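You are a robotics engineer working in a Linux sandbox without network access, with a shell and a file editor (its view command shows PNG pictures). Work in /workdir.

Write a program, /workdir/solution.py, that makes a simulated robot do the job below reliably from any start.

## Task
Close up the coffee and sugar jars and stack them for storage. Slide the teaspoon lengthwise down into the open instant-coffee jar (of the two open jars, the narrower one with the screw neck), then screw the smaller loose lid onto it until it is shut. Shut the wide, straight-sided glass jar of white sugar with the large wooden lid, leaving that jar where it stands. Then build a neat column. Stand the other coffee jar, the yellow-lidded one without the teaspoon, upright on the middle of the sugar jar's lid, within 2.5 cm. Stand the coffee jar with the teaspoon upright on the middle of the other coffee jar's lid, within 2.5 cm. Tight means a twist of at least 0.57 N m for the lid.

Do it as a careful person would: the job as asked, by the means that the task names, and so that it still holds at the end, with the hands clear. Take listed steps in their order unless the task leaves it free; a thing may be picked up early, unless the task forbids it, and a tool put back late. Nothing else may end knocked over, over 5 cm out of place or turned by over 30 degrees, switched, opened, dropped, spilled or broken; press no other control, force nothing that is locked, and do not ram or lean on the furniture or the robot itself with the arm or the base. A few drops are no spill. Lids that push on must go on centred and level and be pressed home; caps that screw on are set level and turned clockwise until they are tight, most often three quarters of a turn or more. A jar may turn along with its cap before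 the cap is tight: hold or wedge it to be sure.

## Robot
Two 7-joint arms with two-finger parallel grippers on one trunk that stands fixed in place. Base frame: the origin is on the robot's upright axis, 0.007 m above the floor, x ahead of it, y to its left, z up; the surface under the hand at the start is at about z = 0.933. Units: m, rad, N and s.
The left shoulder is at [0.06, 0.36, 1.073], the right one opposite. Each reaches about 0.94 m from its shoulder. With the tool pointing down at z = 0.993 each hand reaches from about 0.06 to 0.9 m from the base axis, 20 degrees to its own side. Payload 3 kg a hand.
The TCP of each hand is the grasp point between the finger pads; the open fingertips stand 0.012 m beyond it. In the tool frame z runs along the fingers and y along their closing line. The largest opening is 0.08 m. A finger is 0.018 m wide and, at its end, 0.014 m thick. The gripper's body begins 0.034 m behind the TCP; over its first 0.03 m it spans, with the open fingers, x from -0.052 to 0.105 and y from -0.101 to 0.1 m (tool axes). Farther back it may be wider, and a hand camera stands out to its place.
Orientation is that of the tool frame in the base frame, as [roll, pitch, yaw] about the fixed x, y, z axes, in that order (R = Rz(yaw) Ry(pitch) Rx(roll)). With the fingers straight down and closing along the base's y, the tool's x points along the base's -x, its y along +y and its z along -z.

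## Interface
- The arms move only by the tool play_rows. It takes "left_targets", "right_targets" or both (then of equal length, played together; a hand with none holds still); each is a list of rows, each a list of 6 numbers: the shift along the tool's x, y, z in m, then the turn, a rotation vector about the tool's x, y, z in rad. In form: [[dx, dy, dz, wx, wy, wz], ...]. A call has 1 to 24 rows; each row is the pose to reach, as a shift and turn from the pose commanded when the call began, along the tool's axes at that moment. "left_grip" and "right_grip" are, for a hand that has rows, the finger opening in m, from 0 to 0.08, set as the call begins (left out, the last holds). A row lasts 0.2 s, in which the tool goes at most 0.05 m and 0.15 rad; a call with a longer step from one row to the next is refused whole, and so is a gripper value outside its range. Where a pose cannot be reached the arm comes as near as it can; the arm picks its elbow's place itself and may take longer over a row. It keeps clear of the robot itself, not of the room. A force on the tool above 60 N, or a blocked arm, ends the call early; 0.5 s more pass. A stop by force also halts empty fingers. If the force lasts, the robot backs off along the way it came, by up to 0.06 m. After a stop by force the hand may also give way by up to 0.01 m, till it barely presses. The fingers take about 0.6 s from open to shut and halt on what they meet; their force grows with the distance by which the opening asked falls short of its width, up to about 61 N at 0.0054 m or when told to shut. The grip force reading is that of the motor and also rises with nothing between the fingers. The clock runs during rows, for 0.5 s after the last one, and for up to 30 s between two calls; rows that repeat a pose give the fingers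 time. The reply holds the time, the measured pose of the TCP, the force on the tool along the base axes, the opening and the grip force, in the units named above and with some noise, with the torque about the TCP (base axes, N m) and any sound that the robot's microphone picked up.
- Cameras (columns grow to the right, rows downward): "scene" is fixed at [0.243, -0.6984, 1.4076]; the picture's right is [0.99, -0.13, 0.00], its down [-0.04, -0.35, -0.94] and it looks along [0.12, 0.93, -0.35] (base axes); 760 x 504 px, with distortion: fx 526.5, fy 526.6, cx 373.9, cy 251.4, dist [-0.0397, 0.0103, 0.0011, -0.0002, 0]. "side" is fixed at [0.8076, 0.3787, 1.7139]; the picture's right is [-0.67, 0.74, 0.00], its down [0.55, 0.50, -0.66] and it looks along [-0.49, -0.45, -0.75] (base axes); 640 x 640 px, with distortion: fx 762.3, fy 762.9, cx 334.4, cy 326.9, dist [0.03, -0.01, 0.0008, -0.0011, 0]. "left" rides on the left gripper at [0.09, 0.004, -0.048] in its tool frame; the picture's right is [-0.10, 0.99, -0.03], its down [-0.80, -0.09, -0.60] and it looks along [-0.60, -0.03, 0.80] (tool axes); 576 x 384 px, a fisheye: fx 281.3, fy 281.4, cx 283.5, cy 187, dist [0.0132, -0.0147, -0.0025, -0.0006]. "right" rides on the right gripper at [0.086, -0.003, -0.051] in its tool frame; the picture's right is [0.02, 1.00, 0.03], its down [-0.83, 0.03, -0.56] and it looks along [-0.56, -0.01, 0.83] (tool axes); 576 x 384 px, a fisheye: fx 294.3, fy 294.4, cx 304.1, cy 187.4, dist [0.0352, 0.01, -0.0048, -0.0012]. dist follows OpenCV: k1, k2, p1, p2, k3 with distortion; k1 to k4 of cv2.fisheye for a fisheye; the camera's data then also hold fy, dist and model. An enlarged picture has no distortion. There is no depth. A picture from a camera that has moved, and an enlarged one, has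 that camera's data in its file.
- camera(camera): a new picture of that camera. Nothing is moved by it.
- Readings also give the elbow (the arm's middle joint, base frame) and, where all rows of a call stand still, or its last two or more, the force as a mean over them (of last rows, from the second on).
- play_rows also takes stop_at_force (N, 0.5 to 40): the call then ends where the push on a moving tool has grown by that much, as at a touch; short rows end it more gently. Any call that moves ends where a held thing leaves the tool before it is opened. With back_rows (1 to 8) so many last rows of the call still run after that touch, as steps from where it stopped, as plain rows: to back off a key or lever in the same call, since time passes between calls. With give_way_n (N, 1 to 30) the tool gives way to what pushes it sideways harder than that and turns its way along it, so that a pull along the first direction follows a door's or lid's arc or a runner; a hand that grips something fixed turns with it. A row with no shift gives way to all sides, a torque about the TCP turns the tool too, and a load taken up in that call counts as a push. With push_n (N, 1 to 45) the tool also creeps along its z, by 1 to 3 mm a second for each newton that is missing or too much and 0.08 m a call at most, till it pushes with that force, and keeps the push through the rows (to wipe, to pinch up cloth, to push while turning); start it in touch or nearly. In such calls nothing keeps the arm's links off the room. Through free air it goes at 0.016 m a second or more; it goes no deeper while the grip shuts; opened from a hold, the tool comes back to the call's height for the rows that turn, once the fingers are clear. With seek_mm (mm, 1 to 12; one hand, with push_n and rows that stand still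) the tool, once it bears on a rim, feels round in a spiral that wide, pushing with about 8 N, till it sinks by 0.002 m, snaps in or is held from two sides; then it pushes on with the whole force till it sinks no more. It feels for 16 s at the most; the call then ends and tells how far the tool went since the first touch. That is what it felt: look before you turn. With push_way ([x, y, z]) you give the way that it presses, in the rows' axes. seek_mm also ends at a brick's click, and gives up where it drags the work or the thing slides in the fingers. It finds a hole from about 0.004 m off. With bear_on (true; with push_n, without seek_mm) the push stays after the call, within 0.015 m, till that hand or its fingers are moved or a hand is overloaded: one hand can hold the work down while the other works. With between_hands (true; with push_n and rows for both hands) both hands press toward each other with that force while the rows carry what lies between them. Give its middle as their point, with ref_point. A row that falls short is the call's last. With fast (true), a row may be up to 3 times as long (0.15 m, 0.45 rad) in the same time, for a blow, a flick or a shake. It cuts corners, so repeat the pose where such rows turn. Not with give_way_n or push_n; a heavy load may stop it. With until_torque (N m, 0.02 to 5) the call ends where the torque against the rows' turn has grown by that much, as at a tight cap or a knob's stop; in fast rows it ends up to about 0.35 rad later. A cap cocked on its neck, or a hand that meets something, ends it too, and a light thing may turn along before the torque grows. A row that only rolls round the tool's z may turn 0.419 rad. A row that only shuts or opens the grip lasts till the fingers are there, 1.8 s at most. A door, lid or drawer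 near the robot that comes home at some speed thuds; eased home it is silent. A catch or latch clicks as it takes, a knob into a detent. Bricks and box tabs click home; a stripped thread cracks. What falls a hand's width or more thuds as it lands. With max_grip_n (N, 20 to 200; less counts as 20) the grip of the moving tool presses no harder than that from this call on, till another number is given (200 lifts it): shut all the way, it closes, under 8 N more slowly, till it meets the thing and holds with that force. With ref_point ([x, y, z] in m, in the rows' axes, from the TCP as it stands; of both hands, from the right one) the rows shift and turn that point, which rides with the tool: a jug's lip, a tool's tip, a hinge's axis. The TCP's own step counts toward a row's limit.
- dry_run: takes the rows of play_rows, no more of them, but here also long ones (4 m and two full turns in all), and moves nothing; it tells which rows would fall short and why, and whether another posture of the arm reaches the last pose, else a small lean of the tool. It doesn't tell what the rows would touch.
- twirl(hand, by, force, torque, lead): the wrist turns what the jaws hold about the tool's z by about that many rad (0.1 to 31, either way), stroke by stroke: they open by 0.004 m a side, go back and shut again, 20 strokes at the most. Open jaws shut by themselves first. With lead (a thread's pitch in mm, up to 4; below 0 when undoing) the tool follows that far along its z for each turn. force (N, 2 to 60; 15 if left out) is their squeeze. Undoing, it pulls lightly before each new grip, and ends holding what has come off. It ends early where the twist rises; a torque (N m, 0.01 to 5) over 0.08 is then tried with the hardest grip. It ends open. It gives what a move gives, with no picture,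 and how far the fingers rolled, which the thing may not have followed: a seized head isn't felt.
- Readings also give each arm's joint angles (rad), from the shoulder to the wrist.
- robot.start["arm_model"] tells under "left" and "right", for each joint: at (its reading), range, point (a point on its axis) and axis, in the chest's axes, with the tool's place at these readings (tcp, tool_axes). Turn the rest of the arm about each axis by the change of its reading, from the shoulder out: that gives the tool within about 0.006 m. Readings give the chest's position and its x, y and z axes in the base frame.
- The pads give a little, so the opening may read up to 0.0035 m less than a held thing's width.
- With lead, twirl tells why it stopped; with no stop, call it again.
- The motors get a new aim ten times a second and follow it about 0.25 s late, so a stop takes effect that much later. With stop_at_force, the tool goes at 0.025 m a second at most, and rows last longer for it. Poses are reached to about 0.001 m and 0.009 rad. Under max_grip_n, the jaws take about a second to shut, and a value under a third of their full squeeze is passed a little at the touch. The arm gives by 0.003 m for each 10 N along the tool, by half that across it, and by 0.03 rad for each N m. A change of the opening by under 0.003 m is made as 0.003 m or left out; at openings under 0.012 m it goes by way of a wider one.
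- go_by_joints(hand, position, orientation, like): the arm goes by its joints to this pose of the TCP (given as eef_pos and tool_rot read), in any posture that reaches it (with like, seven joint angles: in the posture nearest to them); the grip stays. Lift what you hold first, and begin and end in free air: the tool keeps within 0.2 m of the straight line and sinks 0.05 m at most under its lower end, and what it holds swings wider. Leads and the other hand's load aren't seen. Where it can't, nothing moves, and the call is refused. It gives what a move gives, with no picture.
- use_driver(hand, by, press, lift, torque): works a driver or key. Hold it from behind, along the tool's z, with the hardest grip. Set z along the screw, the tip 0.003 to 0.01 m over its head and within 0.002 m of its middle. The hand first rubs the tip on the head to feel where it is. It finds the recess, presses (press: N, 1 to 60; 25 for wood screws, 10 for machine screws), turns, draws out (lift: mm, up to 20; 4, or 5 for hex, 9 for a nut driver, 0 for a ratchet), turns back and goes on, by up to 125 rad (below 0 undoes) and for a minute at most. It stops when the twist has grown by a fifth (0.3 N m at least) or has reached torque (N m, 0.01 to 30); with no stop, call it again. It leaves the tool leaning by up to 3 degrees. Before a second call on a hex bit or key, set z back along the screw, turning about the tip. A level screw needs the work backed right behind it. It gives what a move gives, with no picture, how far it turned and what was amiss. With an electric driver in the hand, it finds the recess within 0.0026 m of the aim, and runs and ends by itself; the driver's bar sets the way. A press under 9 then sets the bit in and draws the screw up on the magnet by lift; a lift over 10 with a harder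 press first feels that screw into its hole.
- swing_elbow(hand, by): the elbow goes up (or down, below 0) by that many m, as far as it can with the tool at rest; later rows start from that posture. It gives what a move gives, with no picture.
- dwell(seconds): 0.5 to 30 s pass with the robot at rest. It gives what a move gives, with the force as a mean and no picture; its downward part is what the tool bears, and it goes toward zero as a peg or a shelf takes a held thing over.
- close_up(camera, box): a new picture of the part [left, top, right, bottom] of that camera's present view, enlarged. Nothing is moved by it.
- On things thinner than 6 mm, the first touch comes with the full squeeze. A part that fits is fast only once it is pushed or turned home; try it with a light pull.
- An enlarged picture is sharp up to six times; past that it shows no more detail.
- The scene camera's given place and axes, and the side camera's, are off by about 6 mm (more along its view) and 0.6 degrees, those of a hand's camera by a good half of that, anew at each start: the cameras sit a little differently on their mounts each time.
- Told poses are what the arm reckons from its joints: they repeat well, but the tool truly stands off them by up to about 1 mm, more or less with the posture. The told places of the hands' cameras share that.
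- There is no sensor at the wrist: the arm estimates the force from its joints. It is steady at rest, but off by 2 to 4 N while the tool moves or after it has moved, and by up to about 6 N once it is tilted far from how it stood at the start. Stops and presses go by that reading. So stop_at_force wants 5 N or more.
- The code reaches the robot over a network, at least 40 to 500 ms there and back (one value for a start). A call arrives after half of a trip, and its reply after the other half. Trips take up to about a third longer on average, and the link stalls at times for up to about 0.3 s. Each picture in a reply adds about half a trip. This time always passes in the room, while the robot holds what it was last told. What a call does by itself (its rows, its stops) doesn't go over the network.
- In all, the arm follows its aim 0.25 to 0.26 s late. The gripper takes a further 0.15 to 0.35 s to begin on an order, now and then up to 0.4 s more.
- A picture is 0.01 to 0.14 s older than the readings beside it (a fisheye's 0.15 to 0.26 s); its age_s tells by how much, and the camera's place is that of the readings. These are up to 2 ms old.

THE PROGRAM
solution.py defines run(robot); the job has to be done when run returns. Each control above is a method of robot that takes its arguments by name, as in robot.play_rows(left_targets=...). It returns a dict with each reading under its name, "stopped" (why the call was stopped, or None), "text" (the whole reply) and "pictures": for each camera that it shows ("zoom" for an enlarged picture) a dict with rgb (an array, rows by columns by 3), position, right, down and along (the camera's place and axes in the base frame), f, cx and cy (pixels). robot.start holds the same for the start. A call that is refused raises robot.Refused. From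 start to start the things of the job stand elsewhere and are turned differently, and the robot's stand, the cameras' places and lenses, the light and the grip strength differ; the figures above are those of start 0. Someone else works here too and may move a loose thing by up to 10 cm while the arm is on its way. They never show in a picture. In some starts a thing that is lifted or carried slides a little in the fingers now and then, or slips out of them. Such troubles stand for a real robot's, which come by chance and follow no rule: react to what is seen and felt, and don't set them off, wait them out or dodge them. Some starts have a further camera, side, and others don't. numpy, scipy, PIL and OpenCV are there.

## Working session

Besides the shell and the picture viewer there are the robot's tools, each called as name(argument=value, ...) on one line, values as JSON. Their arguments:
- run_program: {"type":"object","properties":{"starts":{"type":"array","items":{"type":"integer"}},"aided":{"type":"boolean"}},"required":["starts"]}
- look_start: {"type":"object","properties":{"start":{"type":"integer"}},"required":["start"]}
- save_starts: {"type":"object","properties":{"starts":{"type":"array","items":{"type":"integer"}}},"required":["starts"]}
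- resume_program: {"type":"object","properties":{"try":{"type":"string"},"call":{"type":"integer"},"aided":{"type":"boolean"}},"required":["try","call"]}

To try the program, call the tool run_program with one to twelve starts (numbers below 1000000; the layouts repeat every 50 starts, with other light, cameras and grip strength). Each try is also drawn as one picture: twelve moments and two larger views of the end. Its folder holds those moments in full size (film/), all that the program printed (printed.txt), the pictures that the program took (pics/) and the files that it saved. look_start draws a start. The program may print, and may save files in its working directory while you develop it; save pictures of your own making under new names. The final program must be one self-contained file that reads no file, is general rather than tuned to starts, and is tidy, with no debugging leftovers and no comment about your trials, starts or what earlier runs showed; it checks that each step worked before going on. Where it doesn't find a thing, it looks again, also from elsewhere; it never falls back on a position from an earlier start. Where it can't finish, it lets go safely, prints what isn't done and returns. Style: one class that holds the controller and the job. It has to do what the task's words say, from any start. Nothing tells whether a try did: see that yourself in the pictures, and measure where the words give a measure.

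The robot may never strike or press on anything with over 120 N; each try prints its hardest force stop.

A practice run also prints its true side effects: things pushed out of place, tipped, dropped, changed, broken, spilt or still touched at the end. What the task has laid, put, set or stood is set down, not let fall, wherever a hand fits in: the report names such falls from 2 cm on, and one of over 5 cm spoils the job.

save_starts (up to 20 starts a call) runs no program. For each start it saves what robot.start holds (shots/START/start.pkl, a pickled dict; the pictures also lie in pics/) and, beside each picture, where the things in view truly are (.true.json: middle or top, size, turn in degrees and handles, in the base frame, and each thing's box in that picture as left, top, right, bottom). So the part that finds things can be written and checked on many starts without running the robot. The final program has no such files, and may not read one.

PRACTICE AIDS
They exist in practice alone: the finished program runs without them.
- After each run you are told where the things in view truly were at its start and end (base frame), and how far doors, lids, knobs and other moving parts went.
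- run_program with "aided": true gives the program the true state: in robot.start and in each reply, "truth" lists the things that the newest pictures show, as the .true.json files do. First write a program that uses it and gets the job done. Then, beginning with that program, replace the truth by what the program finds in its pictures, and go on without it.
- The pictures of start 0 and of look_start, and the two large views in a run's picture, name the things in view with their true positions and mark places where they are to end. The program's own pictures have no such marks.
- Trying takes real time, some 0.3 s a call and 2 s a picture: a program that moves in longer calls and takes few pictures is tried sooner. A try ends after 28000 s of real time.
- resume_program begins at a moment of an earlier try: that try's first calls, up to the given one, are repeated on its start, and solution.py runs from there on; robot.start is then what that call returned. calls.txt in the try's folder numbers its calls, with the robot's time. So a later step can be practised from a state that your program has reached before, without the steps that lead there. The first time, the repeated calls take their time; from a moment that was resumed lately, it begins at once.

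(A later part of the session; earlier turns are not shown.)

```bash
cd /workdir && cat src/e_look.py
```

```text
    # ------------------------------------------------------------ what is known of the scene

    def top_of(self, name):
        """The middle of a standing thing's top, or of a lying thing's outline."""
        look = self.looks[name]
        return self.things[name] + [0, 0, SIZES[look][1] if look in SIZES else np.median(PROFILES[look][:, 2])]

    def on_table(self, name):
        return name not in self.things or bool(self.things[name][2] < self.table + 0.05)

    def place(self, name, foot):
        """Take a thing to stand about there, and forget where it stood before."""
        self.things[name], slot = np.array(foot, float), SLOT[name]
        keep = np.eye(len(self.doubt))
        keep[slot:slot + 3] = 0
        keep[slot + 2, SLOT["table"]] = 1
        self.doubt = keep @ self.doubt @ keep.T
        self.doubt[slot:slot + 3, slot:slot + 3] += np.diag([0.015, 0.015, 0.001]) ** 2

    def correct(self, slopes, error, noise):
        """Kalman update of mounts, table and things. Tells whether the measurement was credible."""
        rows = np.zeros((len(error), len(self.doubt)))
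        for name, slope in slopes.items():
            rows[:, SLOT[name]:SLOT[name] + slope.shape[1]] = slope
        trust = np.linalg.inv(rows @ self.doubt @ rows.T + noise)
        if error @ trust @ error > 25:
            return False
        gain = self.doubt @ rows.T @ trust
        change, self.doubt = gain @ error, self.doubt - gain @ rows @ self.doubt
        self.table += change[SLOT["table"]]
        for group in (self.mount, self.things):
            for name, value in group.items():
                group[name] = value + change[SLOT[name]:SLOT[name] + len(value)]
        return True

    def sight(self, view, name, reach):
        """Where a view shows a thing, within reach of its known place: x, y and turn. None if it doesn't."""
        foot, look, fits = self.things[name], self.looks[name], []
        if look in PROFILES:
            for flip in (0, np.pi) if look == "spoon" else (0,):
                outlines = partial(lying_outlines, look, foot, self.yaws[name] + flip)
                change, scores = fit_outline(view, outlines, (reach, reach, reach))
                head = np.split(scores, 3)[1]
                fits.append((min(scores.mean(), head.mean()), *change[:2], flip + change[2] / PROFILES[look][-1, 0]))
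        else:
            change, scores = fit_outline(view, partial(round_outlines, look, foot, view["eye"]), (reach, reach, 0))
            fits.append((scores.mean(), *change[:2], 0.0))
        quality, *change = max(fits)
        self.seen(view, name, np.array(change), quality)
        return np.array(change) if quality > PLAIN_ENOUGH[look] else None

    def measure(self, picture, name, noise):
        """Improve the place of a thing, and the camera's mount, by a picture. Tells whether it shows the thing."""
        view, tool = self.view_of(picture), picture["tool"]
        change = self.sight(view, name, 0.014)
        if change is None:
            return False
        self.yaws[name] += change[2]
        ray = self.top_of(name) - view["eye"]
        flatten = np.c_[np.eye(2), -ray[:2] / ray[2]]
        by_mount = flatten @ np.c_[-tool, np.cross(np.eye(3), ray) @ tool]
        return self.correct({name: flatten, picture["hand"]: by_mount}, change[:2], noise ** 2 * flatten @ flatten.T)

    # ------------------------------------------------------------ looking

    def lens_of(self, hand):
        """The data of a hand's camera, with its pose in the tool frame."""
        view, tool = view_from(self.now["pictures"][hand]), self.tool_axes(hand)
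        return dict(view, eye=(view["eye"] - self.reading(hand, "eef_pos")) @ tool, axes=tool.T @ view["axes"])

    def view_of(self, picture):
        return view_from(picture, *(self.mount[picture["hand"]].reshape(2, 3) @ picture["tool"].T))

    def picture(self, hand, point=None, radius=0.0):
        """A picture by a hand at rest: the whole, or enlarged around a point."""
        self.call("dwell", seconds=0.5)
        lens, tool = self.lenses[hand], self.tool_axes(hand)
        if point is None:
            return dict(self.call("camera", camera=hand)["pictures"][hand], hand=hand, tool=tool)
        point, size = (point - self.reading(hand, "eef_pos")) @ tool, np.array(lens["rgb"].shape[1::-1])
        half = min(lens["f"] * radius / np.linalg.norm(point - lens["eye"]), size[1] / 2)
        middle = np.clip(project(lens, point), half, size - half)
        box = np.r_[middle - half, middle + half].astype(int).tolist()
        return dict(self.call("close_up", camera=hand, box=box)["pictures"]["zoom"], hand=hand, tool=tool)

    def look_at(self, point, distance, slants, leans, price):
        """Turn a hand's camera on a point; a hand that holds something does so itself. Returns the hand.

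        The slant is that of the line of sight, and the lean its angle from the fingers.
        """
        options, posts = [], [post for post in self.posts() if np.linalg.norm(post[:2] - point[:2]) > 0.04]
        for hand, heading, slant, lean in itertools.product(self.held or HANDS, HEADINGS, slants, leans):
            eye = point + distance * np.r_[np.sin(slant) * compass(heading), np.cos(slant)]
            pose = pose_at(eye, heading, lean - slant, self.lenses[hand]["eye"])
            pose[2] = max(pose[2], self.table + CLEAR + 0.04 + LOADS.get(self.held.get(hand), 0.0))
            blocked = ramp(post_clearance(np.linspace(point, eye, 9)[None, 3:], 0, posts)[0], 0.07, 0)
            options.append(({hand: [pose]}, price(heading) + 5 * slant + 8 * blocked + 0.5 * (hand in self.parked)))
        return next(iter(self.begin(options, "look at the table")))

    def survey(self, lost=None):
        """Find the loose things on the table. While one is missing, look again from other places."""
        for shift in ((0, 0), (0.1, 0.07), (-0.05, -0.09)):
            pictures = []
            for x, y, best in VIEWPOINTS + (((*self.things[lost][:2], np.pi),) if lost else ()):
                with contextlib.suppress(Blocked):
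                    hand = self.look_at(np.array([x + shift[0], y + shift[1], self.table]), 0.52, (0,), (0.45,),
                                        lambda heading: 4 * np.sin(heading - best) ** 2)
                    pictures.append(self.picture(hand))
            missing = self.find_things(pictures, lost) if pictures else list(self.looks)
            if not missing:
                return
        raise Trouble("not in sight: " + ", ".join(NAMES[name] for name in missing))

    def find_things(self, pictures, lost):
        """Place the things on the table, and the lost one last. Returns those that the pictures don't show."""
        cues = [cues_of(self.view_of(picture), self.table) for picture in pictures]
        wanted = [name for name in self.looks if self.on_table(name) and name not in (lost, *self.held.values())
                  and (name != "sugar" or self.on_table("wood"))] + [lost] * bool(lost)
        for name in list(wanted):
            looks = ("full", "fallen") if self.looks[name] in ("full", "fallen") else (self.looks[name],)
            if any(self.find(name, look, pictures, cues, wanted) for look in looks):
                wanted.remove(name)
        bare = cue_map([self.view_of(picture) for picture in pictures], cues, "table", self.table, self.posts(wanted))
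        self.room, self.to_clutter = table_maps(bare, list(self.things.values()))
        return wanted

    def find(self, name, look, pictures, cues, unplaced):
        """Place a thing where the pictures agree on that look, near the others. Tells whether they do."""
        taken = [place for other, place in self.things.items() if other not in (*unplaced, *self.held.values())]
        views, yaws = [self.view_of(picture) for picture in pictures], np.zeros(MAP.shape[:2])
        if look in PROFILES:
            votes, yaws = lying_likeness(views, cues, look, self.table, self.posts(unplaced))
        else:
            votes = vote(views, [likeness(view, cue, look, self.table) for view, cue in zip(views, cues)],
                         self.table + SIZES[look][1])
        among = distance_map(list(self.things.values())) * len(self.things) / (0.5 + 0.25 * len(self.things))
        votes *= (distance_map(taken) > 0.05) / (1 + among ** 4)
        odds = votes * (votes > LIKE_ENOUGH[look])
        if name in self.things:
            moved = distance_map(self.things[name])
            odds *= 1 + ramp(moved, 0.3, 0.1) + 4 * ramp(moved, 0.05, 0.02)
        for place in (place for other, place in self.not_at if other == name):
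            odds *= np.where(distance_map(place) < 0.05, 0.2, 1)
        self.voted(name + look[:2], votes)
        if not odds.any():
            return False
        best = np.unravel_index(odds.argmax(), odds.shape)
        self.place(name, np.r_[MAP[best], self.table])
        self.looks[name], self.yaws[name] = look, yaws[best]
        for picture, view in zip(pictures, views):
            if look in ("wood", "cap", "full") and coverage(view, self.top_of(name)[2])[best] > 0.45:
                self.measure(picture, name, 0.0012)
        return True

    def inspect(self, name):
        """Measure a thing from two sides. Tells whether it is about where it was thought to be."""
        headings, seen = [], 0
        slants = (0.1, 0.4, 0.8, 1.1) if self.looks[name] in ("wood", "cap", "full") else (0.1, 0.2)
        while seen < 2 and len(headings) - seen < 2:
            top = self.top_of(name)
            hand = self.look_at(top, max(0.2, self.table + 0.385 - top[2]), slants, (0.28, 0.5),
                                lambda heading: sum(1 + np.cos(heading - other) for other in headings[-1:]))
            seen += self.measure(self.picture(hand, top, 0.11 if self.looks[name] in PROFILES else 0.075), name, 0.0005)
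            headings.append(self.aim[hand][3])
        return seen == 2

    def locate(self, name):
        """Measure a thing's place. Where it isn't as expected, search the table for it."""
        for _ in range(4):
            if self.inspect(name):
                return
            self.not_at.append((name, self.things[name]))
            self.survey(lost=name)
        raise Trouble(f"the {NAMES[name]} cannot be made out")

    def still_there(self, hand, name):
        """Whether the hand that hovers over a thing sees it in its known place."""
        view = self.view_of(self.picture(hand, self.top_of(name), 0.1 if self.looks[name] in PROFILES else 0.065))
        change = self.sight(view, name, 0.012)
        return change is not None and np.hypot(*change[:2]) < 0.004 + 2 * self.doubt.diagonal()[SLOT["table"]] ** 0.5

    def spoon_in_jar(self):
        """Whether, from two sides, something shows against the plain floor of the open jar."""
        foot, around = self.things["jar"], AROUND / 4
        for side in (0.0, np.pi):
            hand = self.look_at(foot, 0.385, (0.05,), (0.28, 0.5), lambda heading: 1 + np.sin(heading - side))
            view = self.view_of(self.picture(hand, foot, 0.13))
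            floor = sample(view, blur(view["tones"][..., 0], 0.0016 * view["f"]),
                           foot + np.dstack([around.real, around.imag, np.zeros(around.shape)]))
            self.floor(np.percentile(np.abs(floor - blur(floor, 3))[abs(around) < 0.022], 92))
            if np.percentile(np.abs(floor - blur(floor, 3))[abs(around) < 0.022], 92) < 0.055:
                return False
        return True
```

```bash
cd /workdir && cat src/f_job.py
```

```text
    # ------------------------------------------------------------ taking and setting down

    def reach_for(self, name, grasps, gap=OPEN, make_room=True):
        """Bring one hand or both close over a thing and see that it is still there.

        grasps gives the options, whose paths begin with a hovering and a gripping pose.
        """
        movable = ["jar", "full"] + [name] * (name == "wood")
        for turn in range(7):
            self.locate(name)
            if self.looks[name] == "fallen":
                self.stand_up(name)
                continue
            if make_room and turn < 4 and self.make_room(name, grasps, gap, movable):
                continue
            paths = self.begin(grasps(), f"reach the {NAMES[name]}", gap, (name,))
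            if self.still_there(next(iter(paths)), name):
                return paths
        raise Trouble(f"the {NAMES[name]} does not stay where it was seen")

    def make_room(self, name, grasps, gap, movable):
        """If a thing is hard to get at, shift one of the movable things. Tells whether it did."""
        self.rise()
        _, shifts = self.best_shifts([other for other in movable if self.on_table(other)],
                                     lambda: self.weigh(grasps(), gap, (name,))[0].min(), HOPELESS / 2)
        for other, spot in shifts[:1]:
            self.drag_lid(spot) if other == "wood" else self.carry(other, spot, make_room=False)
        return bool(shifts)

    def best_shifts(self, movable, cost_of, limit):
        """The least cost, up to a limit, of shifting the movable things in turn and going on; and those shifts."""
        if not movable:
            return min(cost_of(), limit), []
        name, was = movable[0], self.things[movable[0]]
        best, shifts = self.best_shifts(movable[1:], cost_of, limit)
        for spot in self.free_spots(name)[:10 if name == "wood" else 2]:
            price = SHIFT_PRICES[self.looks[name]] + 6 * np.linalg.norm(spot - was)
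            if price + 1 < best:
                options = self.lid_strokes(spot) if name == "wood" else self.jar_grasps(name, spot)
                price += 0.5 * self.weigh(options, OPEN, (name,))[0].min()
            if price + 1 < best:
                self.things[name] = spot
                cost, later = self.best_shifts(movable[1:], cost_of, best - price)
                self.things[name] = was
                if price + cost < best - 0.01:
                    best, shifts = price + cost, [(name, spot), *later]
        return best, shifts

    def free_spots(self, name):
        """Bare places on the table for a thing: the roomiest and handiest first."""
        here, slides = self.things[name][:2], name == "wood"
        others = np.array([place[:2] for other, place in self.things.items() if other != name])
        way = here + np.linspace(0.3 if slides else 1, 1, 8)[:, None, None] * (SPOTS - here)
        apart = np.linalg.norm(way[:, :, None] - others, axis=3)
        price = (3 * (ramp(apart[-1], 0.24 if slides else 0.4, 0) ** 2).sum(1)
                 + ramp(on_map(self.room, SPOTS), 0.1, -0.1)
                 + np.linalg.norm(SPOTS - [0.45, 0.05], axis=1) + 0.5 * np.linalg.norm(SPOTS - here, axis=1))
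        free = (apart.min((0, 2)) > 0.11) & (on_map(self.room, way).min(0) > (0.045 if slides else 0.07))
        spots = []
        for spot in SPOTS[free][price[free].argsort()]:
            if all(np.linalg.norm(spot - other[:2]) > 0.05 for other in [here, *spots]):
                spots.append(np.r_[spot, self.table])
        return spots

    def touch_down(self, hand, height, margin=0.012):
        """Lower the hand until it meets something at about that height; returns how far above."""
        if self.aim[hand][2] > height + margin:
            self.go({hand: at_height(self.aim[hand], height + margin)}, 0.06)
        stopped = self.move({hand: at_height(self.aim[hand], height - 0.012)}, 0.008, stop_at_force=6)
        if not stopped or "row's line" not in stopped:
            raise Trouble(stopped or f"nothing was felt under the {hand} hand")
        return self.measured(hand)[2] - height

    def seize(self, hand, name, least, most, force=200):
        """Shut the fingers on a thing that has to be between least and most wide."""
        before = self.reading(hand, "finger_gap")
        if not least < self.grip(hand, 0, force) < most:
            self.grip(hand, before)
            raise Trouble(f"the fingers missed the {NAMES[name]}")
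        self.held[hand] = name

    def lift(self, hand, height):
        """Raise what a hand has seized. If the opening shows that it has slid, set it back."""
        start, width = self.aim[hand], self.reading(hand, "finger_gap")
        settling = 0.0015 if sideways(start) else 0.0006
        for up, speed in ((0.035, 0.05), (height, 0.12)):
            self.go({hand: raised(start, up)}, speed)
            if not -settling < self.reading(hand, "finger_gap") - width < 0.003:
                self.touch_down(hand, start[2], 0.08)
                self.release(hand)
                raise Trouble(f"the {hand} hand has lost its firm hold")

    def release(self, hand, gap=OPEN):
        """Loosen the fingers and then, unless gap is None, open them."""
        here = self.aim[hand]
        by_waist = self.held.pop(hand) != "spoon" and sideways(here)
        if not by_waist:
            self.grip(hand, self.reading(hand, "finger_gap") + 0.005)
        if gap:
            self.grip(hand, gap)
        if by_waist:  # a pad may cling to the glass and drag the jar along, so rock it loose
            for back, rock in itertools.product((0, 0.006), (0.13, 0)):
                self.go({hand: backed(here, back) - [0, 0, 0, 0, rock]}, 0.04)

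    def jar_grasps(self, name, foot):
        """Ways to take a jar, best by its waist, and bring its foot over the given point."""
        start, top, options = self.things[name], SIZES[self.looks[name]][1] - CAP_HOLD - 0.008, []
        rise = max(foot[2] + 0.035 - start[2], 0.21 * self.on_table(name))
        holds = [(WAIST, np.pi / 2, 0.07, 0)] + [(top, tilt, 0, 6 + tilt) for tilt in np.radians([0, 25, 50, 80])]
        for hand, heading, swing, (height, tilt, run_in, price) in itertools.product(
                HANDS, HEADINGS, (0, -0.7, 0.7, -1.4, 1.4), holds):
            grasp, near = (pose_at(point + [0, 0, height], turn, tilt, (0, 0, 0.002 + 0.0033 * tilt))
                           for point, turn in ((start, heading), (foot + [0, 0, LAST_STRETCH], heading + swing)))
            before, lifted = backed(grasp, run_in), raised(grasp, rise)
            path = [at_height(before, start[2] + top + 0.07), before, grasp, lifted, at_height(near, lifted[2]),
                    near, backed(near, 0.07)]
            options.append(({hand: path}, price + 0.2 * abs(swing)))
        return options

    def carry(self, name, foot, make_room=True):
        """Take a coffee jar and stand it with its foot on the given point."""
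        (hand, path), = self.reach_for(name, lambda: self.jar_grasps(name, foot), OPEN, make_room).items()
        _, before, grasp, lifted, over, near, _ = path
        self.creep({hand: before})
        self.creep({hand: grasp})
        self.seize(hand, name, 0.054, 0.077)
        self.lift(hand, lifted[2] - grasp[2])
        self.go({hand: over}, 0.12)
        self.set_down(hand, near, foot)

    def set_down(self, hand, near, foot):
        """Lower a held thing by the last stretch until it stands at foot, and draw the hand back."""
        self.place(self.held[hand], foot)
        self.touch_down(hand, near[2] - LAST_STRETCH, LAST_STRETCH)
        self.release(hand)
        self.go({hand: backed(self.aim[hand], 0.07)}, 0.04)

    def stand_up(self, name):
        """Take a fallen jar by its cap and raise it, with the edge of its foot just over the table."""
        def raisings():
            (radius, height), yaw, options = SIZES[name], self.yaws[name], []
            angles = np.linspace(0, np.pi / 2, 5)
            caps = self.things[name] + np.c_[np.outer((height / 2 - CAP_HOLD) * np.cos(angles), compass(yaw)),
                                             (radius - 0.002) * np.cos(angles) + (height - 0.004) * np.sin(angles)]
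            for hand, (turn, tilt) in itertools.product(HANDS, RAISING_GRIPS):
                arc = [pose_at(cap, yaw + turn, tilt + np.cos(turn) * angle, (0, 0, 0.003))
                       for cap, angle in zip(caps, angles)]
                options.append(({hand: [raised(arc[0], 0.08), *arc, raised(backed(arc[-1], 0.06), 0.03)]}, 0))
            return options

        if self.make_room(name, raisings, OPEN, list({"full", "jar"} - {name})):
            return
        (hand, (_, grasp, *arc, away)), = self.begin(raisings(), f"raise the {NAMES[name]}", OPEN, (name,)).items()
        self.creep({hand: grasp})
        self.seize(hand, name, 0.054, 0.072)
        for pose in arc:
            self.go({hand: pose}, 0.06)
        self.touch_down(hand, arc[-1][2] - 0.008)
        self.release(hand)
        self.looks[name] = "full"
        self.place(name, self.things[name])
        self.go({hand: away}, 0.06)

    def hold_of(self, hand):
        """Where the TCP is over the foot of the thing in that hand."""
        name, by_waist = self.held[hand], sideways(self.aim[hand])
        return np.array([0, 0, 0.014 if name == "spoon" else WAIST if by_waist else SIZES[name][1] - CAP_HOLD])

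    def put_down(self, hand):
        """Set what a hand holds on the table: where there is most room, or where it came from."""
        name, here, hold, options = self.held[hand], self.aim[hand], self.hold_of(hand) + [0, 0, LAST_STRETCH], []
        spots = self.free_spots(name)[:3] + [np.r_[self.things[name][:2], self.table]] * self.on_table(name)
        for (rank, spot), swing in itertools.product(enumerate(spots), np.arange(-3, 3.1, 0.25)):
            near = pose_at(spot + hold, here[3] + swing, 0.76 if name == "spoon" else here[4])
            over = raised(near, 0.17)
            options.append(({hand: [here, at_height(here, max(here[2], over[2])), over, near, backed(near, 0.07)]},
                            0.5 * rank + 0.1 * abs(swing)))
        _, up, over, near, _ = self.plan(options, f"put the {NAMES[name]} down", from_here=(hand,))[0][hand]
        self.go({hand: up}, 0.1)
        self.go({hand: over})
        self.set_down(hand, near, near[:3] - hold)

    def meeting_places(self):
        """Places for the hands to meet, each with a price that is low over bare table."""
        return zip(MEETING_PLACES, 2 * ramp(on_map(self.room, MEETING_PLACES), 0.1, 0))

    # ------------------------------------------------------------ the teaspoon

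    def spoon_insertions(self, hand):
        """Ways to lower the hanging spoon into the jar."""
        x, y, rim = self.top_of("jar")
        return [({hand: [[x, y, rim + height, heading, 0] for height in (SPOON_LENGTH + 0.015, -0.01, 0.05)]}, 0)
                for heading in HEADINGS]

    def spoon_grasps(self):
        """Grips across the stem that leave the end of the handle free for the other hand."""
        options = []
        for hand in HANDS:
            later = self.weigh(self.spoon_insertions(OTHER[hand]), 0.02, ("jar",))[0].min()
            for along, (turn, tilt, price) in itertools.product((-0.02, -0.012, -0.004), SPOON_GRIPS):
                point = [*(self.things["spoon"][:2] + along * compass(self.yaws["spoon"])), self.table]
                grasp = pose_at(point, self.yaws["spoon"] + turn, tilt, (-np.sign(tilt) * TIP_HALF_WIDTH, 0, TIP_AHEAD))
                options.append(({hand: [raised(grasp, 0.06), grasp, raised(grasp, 0.06)]},
                                later + price + 60 * (along + 0.02)))
        return options

    def pick_spoon(self):
        """Take the spoon off the table. Returns the hand, and the handle's end and way in its frame."""
        (hand, (hover, grasp, _)), = self.reach_for("spoon", self.spoon_grasps, 0.035).items()
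        felt = self.touch_down(hand, grasp[2])
        self.go({hand: raised(self.aim[hand], 0.001)}, 0.02)
        self.seize(hand, "spoon", 0.003, 0.016, 40)
        self.correct({"table": np.eye(1)}, np.array([felt]), 0.0006 ** 2)
        way = np.r_[compass(self.yaws["spoon"]), 0]
        end = np.r_[self.things["spoon"][:2], self.table + 0.005] - SPOON_LENGTH / 2 * way
        end, way = (end - self.measured(hand)[:3]) @ self.tool_axes(hand), way @ self.tool_axes(hand)
        self.go({hand: hover}, 0.06)
        return hand, end, way

    def hand_over(self, giver, end, way):
        """Let the other hand take the end of the handle, in line with its fingers."""
        taker, options = OTHER[giver], []
        for ((x, y), price), heading, slant in itertools.product(self.meeting_places(), HEADINGS, np.radians([25, 50])):
            point, facing = [x, y, self.table + 0.38], np.sign(way[0])
            offer = pose_at(point, heading + np.pi * (facing < 0), facing * slant - np.arctan2(way[0], way[2]),
                            end + 0.004 * way)
            for take in (pose_at(point, heading, slant), pose_at(point, heading + np.pi, -slant)):
                options.append(({giver: [offer, offer, backed(offer, 0.1)],
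                                 taker: [backed(take, 0.14), take, take]}, price))
        paths = self.begin(options, "hand the teaspoon over", 0.035)
        self.go({taker: paths[taker][1]}, 0.08)
        self.seize(taker, "spoon", 0.004, 0.016, 40)
        self.release(giver, 0.035)
        self.go({giver: paths[giver][2]})
        return taker

    def insert_spoon(self):
        """Lower the spoon, bowl first, until it hangs just over the jar's floor, and let go."""
        hand = self.hand_over(*self.pick_spoon())
        self.spoon_offered = True
        _, inside, out = self.reach_for("jar", partial(self.spoon_insertions, hand), 0.02, make_room=False)[hand]
        self.move({hand: inside}, 0.025, stop_at_force=6)
        if self.aim[hand][2] > inside[2] + 0.03:
            raise Trouble("the teaspoon met something on its way into the jar")
        self.release(hand, None)
        self.go({hand: out}, 0.04)

    def stow_spoon(self):
        """Bring the spoon into the jar and see that it is there."""
        if not (self.spoon_offered and self.spoon_in_jar()):
            self.insert_spoon()
            if not self.spoon_in_jar():
                self.locate("jar")
                raise Trouble("the teaspoon does not show in the jar")
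        del self.things["spoon"], self.looks["spoon"]

    # ------------------------------------------------------------ the screw cap

    def screwings(self, hands, stroke=STROKE):
        """Ways to come down on the jar's neck and turn by that stroke."""
        x, y, top = self.top_of("jar")
        keys = ((0.13, 0), (-CAP_HOLD, 0), (-CAP_HOLD, stroke), (0.19, stroke))
        return [({hand: [[x, y, top + height, heading - turn, 0] for height, turn in keys]}, 0)
                for hand, heading in itertools.product(hands, FINE_HEADINGS)]

    def cap_grasps(self):
        """Ways to take the cap, by a hand that can screw it on afterwards."""
        options = []
        for hand in HANDS:
            later = self.weigh(self.screwings([hand]), OPEN, ("jar",))[0].min()
            for heading in FINE_HEADINGS:
                grasp = pose_at(self.top_of("cap") - [0, 0, CAP_HOLD], heading, 0)
                options.append(({hand: [raised(grasp, 0.07), grasp, raised(grasp, 0.07)]}, later))
        return options

    def seat_cap(self, hand, seat):
        """Lower the cap over the neck. Where it lands on the rim, the torque tells which way it is off."""
        for _ in range(14):
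            if self.touch_down(hand, seat[2], 0.03) < 0.008:
                return
            on_rim = self.aim[hand]
            light = self.feel(hand)
            self.go({hand: raised(on_rim, -0.005)}, 0.02)
            twist = (self.feel(hand) - light)[3:]
            self.go({hand: raised(on_rim, 0.002)}, 0.02)
            self.go({hand: on_rim + [*(0.0008 * compass(np.arctan2(twist[0], -twist[1]))), 0.002, 0, 0]})
        raise Trouble("the cap did not drop over the neck")

    def set_cap(self):
        """Set the cap level on the neck. From then on the two count as one thing."""
        (hand, (_, grasp, _)), = self.reach_for("cap", self.cap_grasps).items()
        self.creep({hand: grasp})
        self.seize(hand, "cap", *CAP_WIDTHS)
        self.lift(hand, 0.07)
        path = self.reach_for("jar", partial(self.screwings, [hand]), make_room=False)[hand]
        self.seat_cap(hand, raised(path[1], 0.006))
        self.held[hand] = "jar"
        self.looks["jar"] = "full"
        del self.things["cap"], self.looks["cap"]

    def hand_on_cap(self, stroke):
        """The hand that holds the cap on its jar. If none does, one takes it with room for that stroke."""
        if not self.held:
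            (hand, path), = self.reach_for("jar", partial(self.screwings, HANDS, stroke)).items()
            self.go({hand: raised(path[1], 0.05)}, 0.08)
            self.creep({hand: raised(path[1], -0.003)})
            self.seize(hand, "jar", *CAP_WIDTHS)
        return next(iter(self.held))

    def screw_cap(self):
        """Screw the cap down until it sinks no more and the jar turns along with it."""
        hand, drop = self.hand_on_cap(STROKE), PITCH * STROKE / (2 * np.pi)
        start = at_height(self.aim[hand], self.table + SIZES["jar"][1] - CAP_HOLD + 0.001)
        for stroke in range(4):
            if stroke:
                self.release(hand)
                self.go({hand: start}, 0.2)
                self.seize(hand, "jar", *CAP_WIDTHS)
            self.go({hand: raised(self.aim[hand], -0.0035)}, 0.02)
            before = self.measured(hand)[2]
            self.go({hand: self.aim[hand] - [0, 0, drop, STROKE, 0]})
            self.go({hand: at_height(self.aim[hand], self.measured(hand)[2])}, 0.02)
            print("sunk", before - self.aim[hand][2])
            if stroke and before - self.aim[hand][2] < 0.8 * drop:
                return
        raise Trouble("the cap does not run down its thread")

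    def tighten_cap(self):
        """Lift the jar by its cap, take its waist with the other hand and twist the cap tight."""
        hand, options = self.hand_on_cap(0), []
        self.lift(hand, 0.195)
        helper, here, turns = OTHER[hand], self.aim[hand], np.arange(-2.1, 4, 0.3)
        for ((x, y), price), back, side in itertools.product(self.meeting_places(), turns, (0, np.pi)):
            top = np.array([x, y, self.table + 0.40, here[3] + back, 0])
            waist = pose_at(top[:3] - [0, 0, SIZES["full"][1] - CAP_HOLD - WAIST], top[3] + side, -np.pi / 2,
                            (0, 0, 0.007))
            options.append(({hand: [here, top, top - [0, 0, 0, 1.2, 0]],
                             helper: [backed(waist, 0.14), waist, waist]}, price))
        paths, postures = self.plan(options, "hold the jar with both hands", from_here=(hand,))
        self.go({hand: paths[hand][1]})
        away, waist, _ = paths[helper]
        self.fly(helper, away, postures[helper])
        self.go({helper: waist}, 0.06, OPEN)
        self.seize(helper, "jar", 0.066, 0.079)
        self.twist(hand)
        self.release(helper)
        self.go({helper: away}, 0.08)
        self.park(helper)
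        self.put_down(hand)

    def twist(self, hand):
        """Turn the cap against the other hand until both feel that it is tight."""
        def torque():
            return (self.feel(hand)[5] - self.reading(OTHER[hand], "torque")[2]) / 2

        def turn(angle, **options):
            return self.move({hand: self.aim[hand] - [0, 0, PITCH * angle / (2 * np.pi), angle, 0]}, 0.03, **options)

        start = self.aim[hand]
        for _ in range(6):
            slack, felt = torque(), [0.0] * 3
            turn(0.8, until_torque=0.35)
            while felt[-1] < TIGHT and start[3] - self.aim[hand][3] < 1.1 and len(felt) < 60:
                turn(0.01 + 0.03 * (TIGHT - felt[-1]))
                felt.append(torque() - slack)
                print("torque", felt[-1])
            if felt[-1] >= TIGHT or sorted(felt)[-3] > TIGHT_ENOUGH:
                return
            self.grip(hand, OPEN)
            self.go({hand: start})
            self.grip(hand, 0)
        raise Trouble("the cap did not become tight")

    # ------------------------------------------------------------ the wooden lid

    def lid_strokes(self, spot):
        """Ways to slide the wooden lid to a spot."""
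        keys = [(self.things["wood"], 0.06), (self.things["wood"], 0), (spot, 0), (spot, 0.06)]
        return [({hand: [pose_at(place + [0, 0, SIZES["wood"][1] + up], heading, 0, (-aside, 0, TIP_AHEAD))
                         for place, up in keys]}, 30 * aside)
                for hand, heading, aside in itertools.product(HANDS, FINE_HEADINGS, (0, 0.02))]

    def drag_lid(self, spot):
        """Slide the wooden lid over the table under two fingertips."""
        paths = self.reach_for("wood", partial(self.lid_strokes, spot), LID_GAP, make_room=False)
        (hand, (_, on, there, away)), = paths.items()
        level = on[2] + self.touch_down(hand, on[2]) - 0.004
        self.go({hand: at_height(on, level)}, 0.02)
        self.go({hand: at_height(there, level)}, 0.05)
        self.go({hand: away}, 0.06)
        self.place("wood", spot)

    def lid_grasps(self):
        """Ways to carry the lid, which is too wide for one hand, between the fingertips of both."""
        edge, over = self.top_of("wood") - [0, 0, 0.007], self.top_of("sugar") + [0, 0, 0.05]
        reach = np.sqrt(SIZES["wood"][0] ** 2 - (LID_GAP / 2) ** 2)
        keys = [(edge + [0, 0, 0.07], 0, 0.012), (edge, 0, 0.012), (edge, 0, -LID_SQUEEZE),
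                (np.r_[edge[:2], over[2]], 0, -LID_SQUEEZE), (over, 1, -LID_SQUEEZE), (over, 1, 0.03)]
        options = []
        for bearing, tilts, swing in itertools.product(np.radians(np.arange(-190, 11, 10)), LID_TILTS, (0, -0.6, 0.6)):
            paths = {hand: [] for hand in HANDS}
            for (point, arrived, out), (hand, tilt) in itertools.product(keys, zip(HANDS, tilts)):
                inward = bearing + np.pi * (hand == "right") + swing * arrived
                tips = point - (reach + out) * np.r_[compass(inward), 0]
                paths[hand].append(pose_at(tips, inward + np.pi * (tilt < 0), tilt,
                                           (np.sign(tilt) * TIP_HALF_WIDTH, 0, TIP_AHEAD)))
            options.append((paths, abs(swing) + (tilts[0] != tilts[1])))
        return options

    def lay_lid(self):
        """Carry the wooden lid onto the sugar jar, feeling the squeeze all the way."""
        self.locate("sugar")
        paths = self.reach_for("wood", self.lid_grasps, LID_GAP)

        def hold(key, up, speed):
            self.go({hand: raised(pose, up) for hand, pose in stage(paths, key).items()}, speed)
            left, right = (self.reading(hand, "contact_force")[:2] for hand in HANDS)
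            return np.linalg.norm(left - right) / 2

        self.creep(stage(paths, 1))
        for key, up, speed in ((2, 0, 0.02), (2, 0.02, 0.04), (3, 0, 0.1), (4, 0, 0.1), (4, -0.02, 0.05)):
            if hold(key, up, speed) < 7:
                raise Trouble("the wooden lid is not between the hands")
        hold(4, -0.038, 0.015)
        hold(5, -0.038, 0.03)
        self.place("wood", self.top_of("sugar") - [0, 0, 0.009])
        hold(5, 0, 0.1)

    def press_lid(self):
        """Feel whether the lid lies level, and if so press it home. Otherwise returns its high side."""
        top = self.top_of("wood") + [0, 0, TIP_AHEAD]
        ways = compass(np.radians([60, 180, 300]))
        points = np.vstack([top + 0.033 * np.c_[ways, np.zeros(3)], top])
        options = [({hand: [pose_at(point + [0, 0, 0.02], heading, 0) for point in points]}, 0)
                   for hand, heading in itertools.product(HANDS, HEADINGS)]
        (hand, path), = self.begin(options, "press the lid home", 0.004, ("sugar", "wood")).items()
        heights = []
        for hover in path:
            self.go({hand: at_height(self.aim[hand], hover[2])})
            self.go({hand: hover})
            heights.append(self.touch_down(hand, top[2], 0.02))
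        print("heights", np.array(heights))
        level = self.lid_caught or np.ptp(heights) < 0.0025 and max(heights) < 0.006
        if level:
            self.push_down(hand)
        self.go({hand: raised(path[-1], 0.02)}, 0.05)
        return None if level else np.arctan2(*(heights[:3] @ ways)[::-1])

    def push_down(self, hand):
        """Press harder and harder, until the lid has snapped in under a firm push or the most is reached."""
        unloaded = self.feel(hand)[2]
        for _ in range(12):
            push = self.feel(hand)[2] - unloaded
            if push > (FIRM_PUSH if self.lid_caught else MOST_PUSH):
                return
            self.go({hand: raised(self.aim[hand], -min(0.008, (MOST_PUSH + 3 - push) / 3500))}, 0.012)
        raise Trouble("the wooden lid could not be pressed home")

    def nudge_lid(self, side):
        """Push the lid from that side until it is flush with the jar's wall."""
        gap, rim = 0.06, self.top_of("sugar")
        flush = np.sqrt(SIZES["wood"][0] ** 2 - (gap / 2) ** 2) + TIP_HALF_WIDTH - 0.0015
        keys = ((0.025, 0.06), (0.025, 0.01), (0, 0.01), (0.015, 0.01), (0.015, 0.06))
        options = [({hand: [pose_at(rim + [*((flush + out) * compass(side + off)), up], side + off + turn, 0)
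                            for out, up in keys]}, 10 * abs(off))
                   for hand, off, turn in itertools.product(HANDS, (0, -0.3, 0.3), (0, np.pi))]
        (hand, path), = self.begin(options, "centre the wooden lid", gap, ("sugar", "wood")).items()
        for pose, speed in zip(path[1:], (0.05, 0.01, 0.03, 0.1)):
            self.go({hand: pose}, speed)

    def shut_sugar(self):
        """Lay the lid on the jar, centre it where need be and press it home."""
        if self.on_table("wood"):
            self.lay_lid()
        for _ in range(5):
            high_side = self.press_lid()
            if high_side is None:
                return
            self.nudge_lid(high_side)
        raise Trouble("the wooden lid does not lie level")

    # ------------------------------------------------------------ the column

    def stack(self, name, base):
        """Stand a jar on the middle of another thing and measure how well it stands."""
        for _ in range(3):
            if not self.on_table(name):
                self.locate(name)
                if np.linalg.norm(self.things[name] - self.top_of(base)) < 0.012:
                    return
            if self.on_table(name):
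                self.locate(base)
            if self.on_table("wood"):
                self.shut_sugar()
            if self.on_table(base):
                self.stack(base, "wood")
            self.carry(name, self.top_of(base))
        raise Trouble(f"the {NAMES[name]} does not stand on the middle of the {NAMES[base]}")

    # ------------------------------------------------------------ the whole job

    def take_stock(self):
        """Find all things, and make sure of the two glass jars before a hand goes down among them."""
        self.survey()
        self.locate("sugar")
        self.locate("jar")

    def recover(self):
        """After a mishap: draw the empty hands clear and set down what is still held."""
        self.call("dwell", seconds=2)
        for hand, name in list(self.held.items()):
            if self.reading(hand, "finger_gap") < (0.0012 if name == "spoon" else 0.05):
                del self.held[hand]
                self.place(name, self.things[name])
            elif np.linalg.norm(self.aim[hand][:3] - self.hold_of(hand) - self.things[name]) < 0.012:
                self.release(hand)
        if len(self.held) == 2:
            self.release(list(self.held)[1])
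        for hand in set(HANDS) - set(self.held) - self.parked:
            pose = self.aim[hand]
            at_a_jar = self.held or any(np.linalg.norm(pose[:2] - post[:2]) < 0.06 for post in self.posts())
            self.move({hand: backed(pose, 0.08) if at_a_jar else raised(pose, 0.06)}, 0.06)
        for hand in list(self.held):
            self.move({hand: raised(self.aim[hand], 0.03)}, 0.05)
            self.park(OTHER[hand])
            self.rise()
            self.put_down(hand)

    def run(self):
        """Do the steps in their order; one that fails is begun again a few times."""
        steps = [("finding the things", self.take_stock),
                 ("putting the teaspoon into the coffee jar", self.stow_spoon),
                 ("setting the cap on that jar", self.set_cap),
                 ("screwing the cap down", self.screw_cap),
                 ("tightening the cap", self.tighten_cap),
                 ("shutting the sugar jar", self.shut_sugar),
                 ("standing the full coffee jar on the sugar jar", lambda: self.stack("full", "wood")),
                 ("standing the jar with the teaspoon on top", lambda: self.stack("jar", "full"))]
        failures = 0
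        while steps and failures < 5:
            try:
                steps[0][1]()
                steps, failures = steps[1:], 0
            except (Trouble, self.robot.Refused) as trouble:
                say(f"Trouble {self.n} while {steps[0][0]}: {trouble}")
                failures += 1
                self.shunned += self.last_begun.items()
                with contextlib.suppress(Trouble, self.robot.Refused):
                    self.recover()
        with contextlib.suppress(Trouble, self.robot.Refused):
            self.rise()
            for hand in HANDS:
                self.park(hand)
        say("Not done: " + "; ".join(what for what, _ in steps) if steps else "The job is done.")
```

```bash
cd /workdir && cat src/g_run.py; cat dev/final.sh dev/mk.sh dev/seg.sh; cat dev/seeing.py
```

```text
def run(robot):
    Job(robot).run()
#!/bin/bash
cd /workdir
cat src/*.py | grep -v '^ *self\.\(note\|seen\|voted\|floor\)(\|^ *print("\(sunk\|torque\|heights\)"' | sed 's/\bsay(/print(/; s/Trouble {self.n} while/Trouble while/' > solution.py
awk 'length>120{print FILENAME":"NR": "length": "$0}' solution.py
python -m pyflakes solution.py 2>/dev/null; python -m pycodestyle --max-line-length=120 solution.py 2>/dev/null; wc -l solution.py
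#!/bin/bash
# usage: mk.sh extra.py...   (resume helper: includes ARM)
cd /workdir
( cat src/[a-f]_*.py dev/log.py; python3 -c "
import pickle;print('ARM=',pickle.load(open('shots/0/start.pkl','rb'))['arm_model'])"; cat "$@" ) > solution.py
#!/bin/bash
# seg.sh run from to [grep -v pattern]
sed -n "/^$2 /,/^$3 /p" /workdir/runs/$1/log.txt | grep -v "dwell\|close_${4:+\|$4}" | sed 's/play_r//; s/stopped in //; s/the commanded.*//; s/the force on the tool changed by as much as was asked/touch/' | tr -s ' ' | cut -c1-200
class Seeing(Logged):
    """vision in control, truth only for the log"""
    KEEP=True
    def err(s,name):
        if name not in s.tr or name not in s.things: return '?'
        v=s.tr[name]; e=(s.things[name]-np.r_[v[:2],v[5]])*1000
        return ' '.join('%.1f'%x for x in e)+(' yaw %.1f'%np.degrees(wrap(s.yaws['spoon']-np.radians(v[3]))) if name=='spoon' else '')
    def seen(s,view,name,change,q): print(f'    fit {name} {(change*1000).round(1)} q {q:.2f}'); s.lastq=q; s.lastc=change
    def voted(s,name,m):
        i=np.unravel_index(m.argmax(),m.shape); d=np.linalg.norm(MAP-MAP[i],axis=-1)
        s.votes.append(f'{name[:2]}{name[-2:] if name[-2:]!=name[:2] else str()} {m[i]:.2f}/{(m*(d>0.06)).max():.2f}')
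    def find_things(s,p,lost):
        s.votes=[]; r=super().find_things(p,lost)
        print('  survey',s.n,len(p),*s.votes,r); print('    errs',' | '.join(k+' '+s.err(k) for k in s.things))
        s.surveys=getattr(s,'surveys',0)+1
        if (r or s.surveys>1) and s.surveys<6: say('  survey',s.n,len(p),*s.votes,r)
        return r
    def picture(s,hand,point=None,radius=0):
        p=super().picture(hand,point,radius)
        if s.KEEP:
            import inspect
            f=inspect.stack()[1]
            pickle.dump(dict(n=s.n,pic=dict(p,rgb=cv2.imencode('.png',p['rgb'])[1]),tag=getattr(s,'tag',None) or f.function,name=f.frame.f_locals.get('name'),tr=dict(s.tr),things=dict(s.things),mount=dict(s.mount),table=s.table,held=dict(s.held),looks=dict(s.looks),yaw=s.yaws.get('spoon'),yaws=dict(s.yaws),tcp=s.reading(hand,'eef_pos')),open('pics.pkl','ab'))
        return p
    def locate(s,name):
        super().locate(name); print('  located',name,s.err(name))
    def still_there(s,hand,name):
        ok=super().still_there(hand,name)
        (print if ok else say)(f'  there? {s.n} {name} {ok} {(s.lastc*1000).round(1)} q {s.lastq:.2f} true err',s.err(name))
        return ok
    def snap(s,tag,hand,point=None,radius=0,name=None):
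        s.tag=tag; s.picture(hand,point,radius); s.tag=None
    def tip(s,hand,d): return s.reading(hand,'eef_pos')+s.tool_axes(hand)@np.array(d,float)
    def hand_over(s,giver,end,way):
        h=super().hand_over(giver,end,way); s.snap('taken',h)
        v=s.tr['spoon']; print('  spoon in hand',((v[:3]-s.reading(h,'eef_pos'))@s.tool_axes(h)*1000).round(0)); return h
    def correct(s,slopes,error,noise):
        t=s.table; ok=super().correct(slopes,error,noise)
        if 'table' in slopes: print('  felt',error,ok,'table err before %.1f after %.1f'%((t-s.tr['sugar'][5])*1e3,(s.table-s.tr['sugar'][5])*1e3))
        elif not ok: print('    gate refused',error)
        return ok
    def drag_lid(s,spot):
        say('  drag',s.n,spot[:2]); super().drag_lid(spot); s.dragging=0
    def touch_down(s,hand,*a):
        import inspect
        s.dragging=inspect.stack()[1].function=='drag_lid'; return super().touch_down(hand,*a)
    def push_down(s,hand):
        super().push_down(hand); (print if s.lid_caught else say)('  pressed',s.reading(hand,'contact_force')[2],'caught',s.lid_caught)
    def carry(s,name,foot,make_room=True):
        if not make_room: say('  shift',s.n,name,foot[:2])
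        super().carry(name,foot,make_room)
    def lift(s,hand,height):
        g=s.reading(hand,'finger_gap'); k=s.held[hand]
        try: super().lift(hand,height)
        finally: s.lifts=getattr(s,'lifts','')+f" {k[0]}{np.degrees(s.aim[hand][4]):.0f}:{(s.reading(hand,'finger_gap')-g)*1e4:.0f}"
    def floor(s,v): s.floors=getattr(s,'floors',[])+[int(v*1000)]
    def report(s):
        for c in ('scene','side'):
            with contextlib.suppress(s.robot.Refused): s.call('camera',camera=c)
        t=s.tr; d=lambda a,b: ((t[a][:3]-t[b][:3])*1000).round(0).astype(int).tolist() if a in t and b in t else None
        say('END',s.n,'caught',s.lid_caught,'wood',d('wood','sugar'),'full',d('full','wood'),'jar',d('jar','full'),'cap',d('cap','jar'),'spoon',d('spoon','jar'),getattr(s,'floors',0),getattr(s,'lifts',''))
def run(robot):
    j=Seeing(robot); j.run(); j.report()
```

```bash
cd /workdir && ls runs | tail -22; cat dev/env.py dev/pics.py; cat dev/log.py; cat dev/res.py; ls runs/062_start427/pics | wc -l; cat runs/062_start427/printed.txt | cut -c1-200
```

```text
058_start236
059_start236
060_start236
061_start236
062_start402
062_start405
062_start407
062_start409
062_start411
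062_start416
062_start418
062_start425
062_start427
062_start431
062_start433
062_start435
063_start411
064_start431
065_start431
066_start431
067_start405
067_start411
import sys,glob,pickle
sys.path.insert(0,'/workdir/dev')
for f in sorted(glob.glob('/workdir/src/*.py')): pass
exec(compile(''.join(open(f).read() for f in sorted(glob.glob('/workdir/src/*.py'))),'/tmp/all_src.py','exec'))
open('/tmp/all_src.py','w').write(''.join(open(f).read() for f in sorted(glob.glob('/workdir/src/*.py'))))
np.set_printoptions(suppress=True,precision=4,linewidth=160)
import pickle,glob,re,cv2
def load(folder):
    out=[]
    with open(folder+'/pics.pkl','rb') as f:
        while True:
            try: d=pickle.load(f)
            except EOFError: return out
            d['pic']['rgb']=cv2.imdecode(d['pic']['rgb'],1); out.append(d)
def allruns(first=30,last=999):
    for f in sorted(glob.glob('/workdir/runs/*/pics.pkl')):
        r,s=map(int,re.findall(r'(\d+)_start(\d+)',f)[0])
        if first<=r<=last: yield r,s,load(f[:-9])

# ======== dev only
import pickle, time
np.set_printoptions(suppress=True, precision=4, linewidth=200)
_print=print; _log=open('log.txt','w')
def print(*a): _print(*a,file=_log,flush=True)
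def say(*a): _print(*a); print(*a)
class Logged(Job):
    VERBOSE=True
    def __init__(s, robot):
        s.n=0; s.tr={}; s.inhand={}; s.t0=time.process_time(); s.data=[]
        super().__init__(robot)
        s.track(robot.start)
    def note(s,purpose,costs):
        print(f'  plan {purpose}: best {costs.min():.2f} ok {(costs<50).sum()}/{len(costs)} cpu {time.process_time()-s.t0:.0f}')
    def track(s,rep):
        th=[t for t in rep.get('truth') or [] if 'centre' in t and 'size' in t]
        tops=[t['top'][:2] for t in rep.get('truth') or [] if t['name']=='coffee jar' and 'top' in t]
        new={}
        val=lambda t: np.r_[t['centre'],t['yaw'],t['tilt'],t['foot_top_z']]
        for t in th:
            c=np.array(t['centre'])
            if t['name']=='teaspoon': new['spoon']=val(t)
            elif t['name'].startswith('glass'): new['sugar']=val(t)
            elif t['name']=='lid' and max(t['size'])>0.09: new['wood']=val(t)
        js=[t for t in th if t['name']=='coffee jar']
        for t in js:
            c=np.array(t['centre'])
            if 'jar' in s.tr and 'full' in s.tr:
                if len(js)==2:
                    o=np.array([u for u in js if u is not t][0]['centre']); d=lambda a,k: np.linalg.norm(a-s.tr[k][:3])**0.5
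                    k='jar' if d(c,'jar')+d(o,'full')<d(c,'full')+d(o,'jar') else 'full'
                else: k='jar' if np.linalg.norm(c-s.tr['jar'][:3])<np.linalg.norm(c-s.tr['full'][:3]) else 'full'
            else: k='jar' if any(np.hypot(*(c[:2]-p))<0.01 for p in tops) else 'full'
            new[k]=val(t)
        f=new.get('full',s.tr.get('full'))
        for t in th:
            if t['name']=='lid' and max(t['size'])<0.09 and f is not None and np.linalg.norm(np.array(t['centre'])-f[:3]-[0,0,0.072])>0.035: new['cap']=val(t)
        out=[]
        for k,v in new.items():
            o=s.tr.get(k)
            if o is None or np.abs(v[:3]-o[:3]).max()>0.0005 or np.abs(v[3:5]-o[3:5]).max()>0.5:
                rel=''
                for h in HANDS:
                    d=(v[:3]-s.reading(h,'eef_pos'))@s.tool_axes(h)
                    if np.linalg.norm(d)<0.11: rel+=f' in {h[0]} {(d*1000).round(0)}'
                out.append(f'      ~ {k} {v[:3]} yaw {v[3]:.0f} tilt {v[4]:.0f} z {v[5:]}{rel}')
            s.tr[k]=v
            for h in HANDS:
                d=(v[:3]-s.reading(h,'eef_pos'))@s.tool_axes(h); key=(k,h)
                if s.held.get(h)==k or (k=='wood' and np.linalg.norm(d)<0.07 and np.linalg.norm(s.reading(h,'contact_force')[:2])>7):
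                    if key in s.inhand and np.linalg.norm(d-s.inhand[key])>0.0035 and v[5]-s.table>0.005: say(f'  slide {s.n} {k} {h[0]} {((d-s.inhand[key])*1000).round(0)} tilt {v[4]:.0f} h {v[5]-s.table:.2f}')
                    s.inhand[key]=d
                else: s.inhand.pop(key,None)
            if o is not None and np.linalg.norm(v[:2]-o[:2])>0.004 and k in s.things and k not in s.held.values() and not getattr(s,'dragging',0) and not (k=='wood' and any(a=='wood' for a,b in s.inhand)):
                say(f'  moved {s.n} {k} {((v-o)[:3]*1000).round(0)} yaw {v[3]-o[3]:.0f} tilt {v[4]:.0f} hands {[round(float(np.linalg.norm(o[:3]-s.reading(h,"eef_pos"))),2) for h in HANDS]}')
        if out: print('\n'.join(out))
    def call(s,control,**a):
        s.n+=1
        try: rep=super().call(control,**a)
        except s.robot.Refused as e:
            print(s.n,control,'REFUSED',e,a if control!='play_rows' else ''); raise
        hs=[h for h in HANDS if h+'_targets' in a or a.get('hand')==h]
        if len(s.held)==2: hs=HANDS
        r=s.reading
        txt=' | '.join(f"{h[0]} {r(h,'eef_pos')} h{np.degrees(s.measured(h)[3]):.0f} t{np.degrees(s.measured(h)[4]):.0f} F{r(h,'contact_force')} Tz {r(h,'torque')[2]} g {r(h,'finger_gap')}" for h in hs)
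        for l in rep['text'].split('\n'):
            if 'heard' in l and (s.lid_caught is False or 'snap' not in l): say('  ',s.n,l)
        extra=[l for l in rep['text'].split('\n') if 'heard' in l or 'reach' in l or (control=='twirl' and not l.startswith(('left_','right_','chest','head')))]
        print(s.n,f"{rep.get('t',0):.0f}s",control[:6],txt,('STOP '+rep['stopped'][:150]) if rep['stopped'] else '',extra or '')
        if rep['stopped'] and 'limit' in rep['stopped']: print('   joints',[r(h,'joint angles') for h in hs])
        s.track(rep)
        return rep
def resumed(robot,cls=None):
    """a job object for a resumed try"""
    robot.start['arm_model']=ARM
    st=dict(robot.start); st.update(robot.dwell(seconds=0.5)); pics={}; truth=[]
    for c in ('scene','left','right'):
        r=robot.camera(camera=c); pics.update(r['pictures']); truth=r.get('truth')
    st['pictures']=pics; st['truth']=truth; robot.start.update(st)
    return (cls or Seeing)(robot)
426
Trouble while putting the teaspoon into the coffee jar: the teaspoon cannot be made out
Trouble while putting the teaspoon into the coffee jar: the teaspoon cannot be made out
Trouble while putting the teaspoon into the coffee jar: the teaspoon cannot be made out
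Trouble while putting the teaspoon into the coffee jar: the teaspoon cannot be made out
Trouble while putting the teaspoon into the coffee jar: the teaspoon cannot be made out
Not done: putting the teaspoon into the coffee jar; setting the cap on that jar; screwing the cap down; tightening the cap; shutting the sugar jar; standing the full coffee jar on the sugar jar; stand
```

```bash
cd /workdir && ls runs/062_start427/pics | grep png | head -40 | tr '\n' ' '; echo; cat runs/062_start427/pics/$(ls runs/062_start427/pics | grep 'zoom.json' | sed -n 5p) | tr -d ' \n' | cut -c1-600; echo; ls runs/062_start427; head -60 runs/062_start427/calls.txt | cut -c1-110 | tail -25
```

```text
000_left.png 000_right.png 000_scene.png 000_side.png 004_left.png 008_left.png 013_left.png 018_right.png 021_right.png 025_right.png 029_zoom.png 033_zoom.png 036_zoom.png 041_zoom.png 045_zoom.png 050_zoom.png 057_zoom.png 062_zoom.png 066_zoom.png 073_zoom.png 078_zoom.png 082_zoom.png 087_zoom.png 092_left.png 095_left.png 099_left.png 105_right.png 108_right.png 112_right.png 116_left.png 120_zoom.png 124_zoom.png 132_zoom.png 136_zoom.png 141_zoom.png 146_left.png 149_left.png 154_left.png 159_right.png 163_right.png 
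{"position":[0.19,0.1197,1.3262],"right":[-0.8475,0.5299,0.0311],"down":[0.5194,0.8157,0.2548],"along":[0.1097,0.232,-0.9665],"f":897.2,"cx":315.3,"cy":449.9,"age_s":0.24}

calls.txt
film
film.png
pics
printed.txt
solution.py
36 54.8 s dwell
37 54.9 s close_up
38 58.3 s go_by_joints
39 61.4 s go_by_joints
40 62.4 s dwell
41 62.5 s close_up
42 66.8 s go_by_joints
43 68.7 s play_rows
44 72.3 s play_rows
45 73.3 s dwell
46 73.4 s close_up
47 76.1 s play_rows
48 78.0 s go_by_joints
49 79.0 s dwell
50 79.1 s close_up
51 84.0 s go_by_joints
52 85.1 s dwell
53 85.1 s close_up
54 89.5 s go_by_joints
55 90.3 s play_rows
56 93.8 s play_rows
57 94.9 s dwell
58 94.9 s close_up
59 97.6 s play_rows
60 99.5 s go_by_joints
```

```bash
cd /workdir && python3 -c "
import cv2,numpy as np
ns=['045','050','057','062','066','073','078','082','087','120','124','132']
ims=[cv2.resize(cv2.imread(f'runs/062_start427/pics/{n}_zoom.png'),(384,384)) for n in ns]
for n,i in zip(ns,ims): cv2.putText(i,n,(5,20),0,0.7,(0,0,255),2)
cv2.imwrite('/tmp/m427.png',np.vstack([np.hstack(ims[i:i+4]) for i in (0,4,8)]))
"
```

```text
(no output)
```

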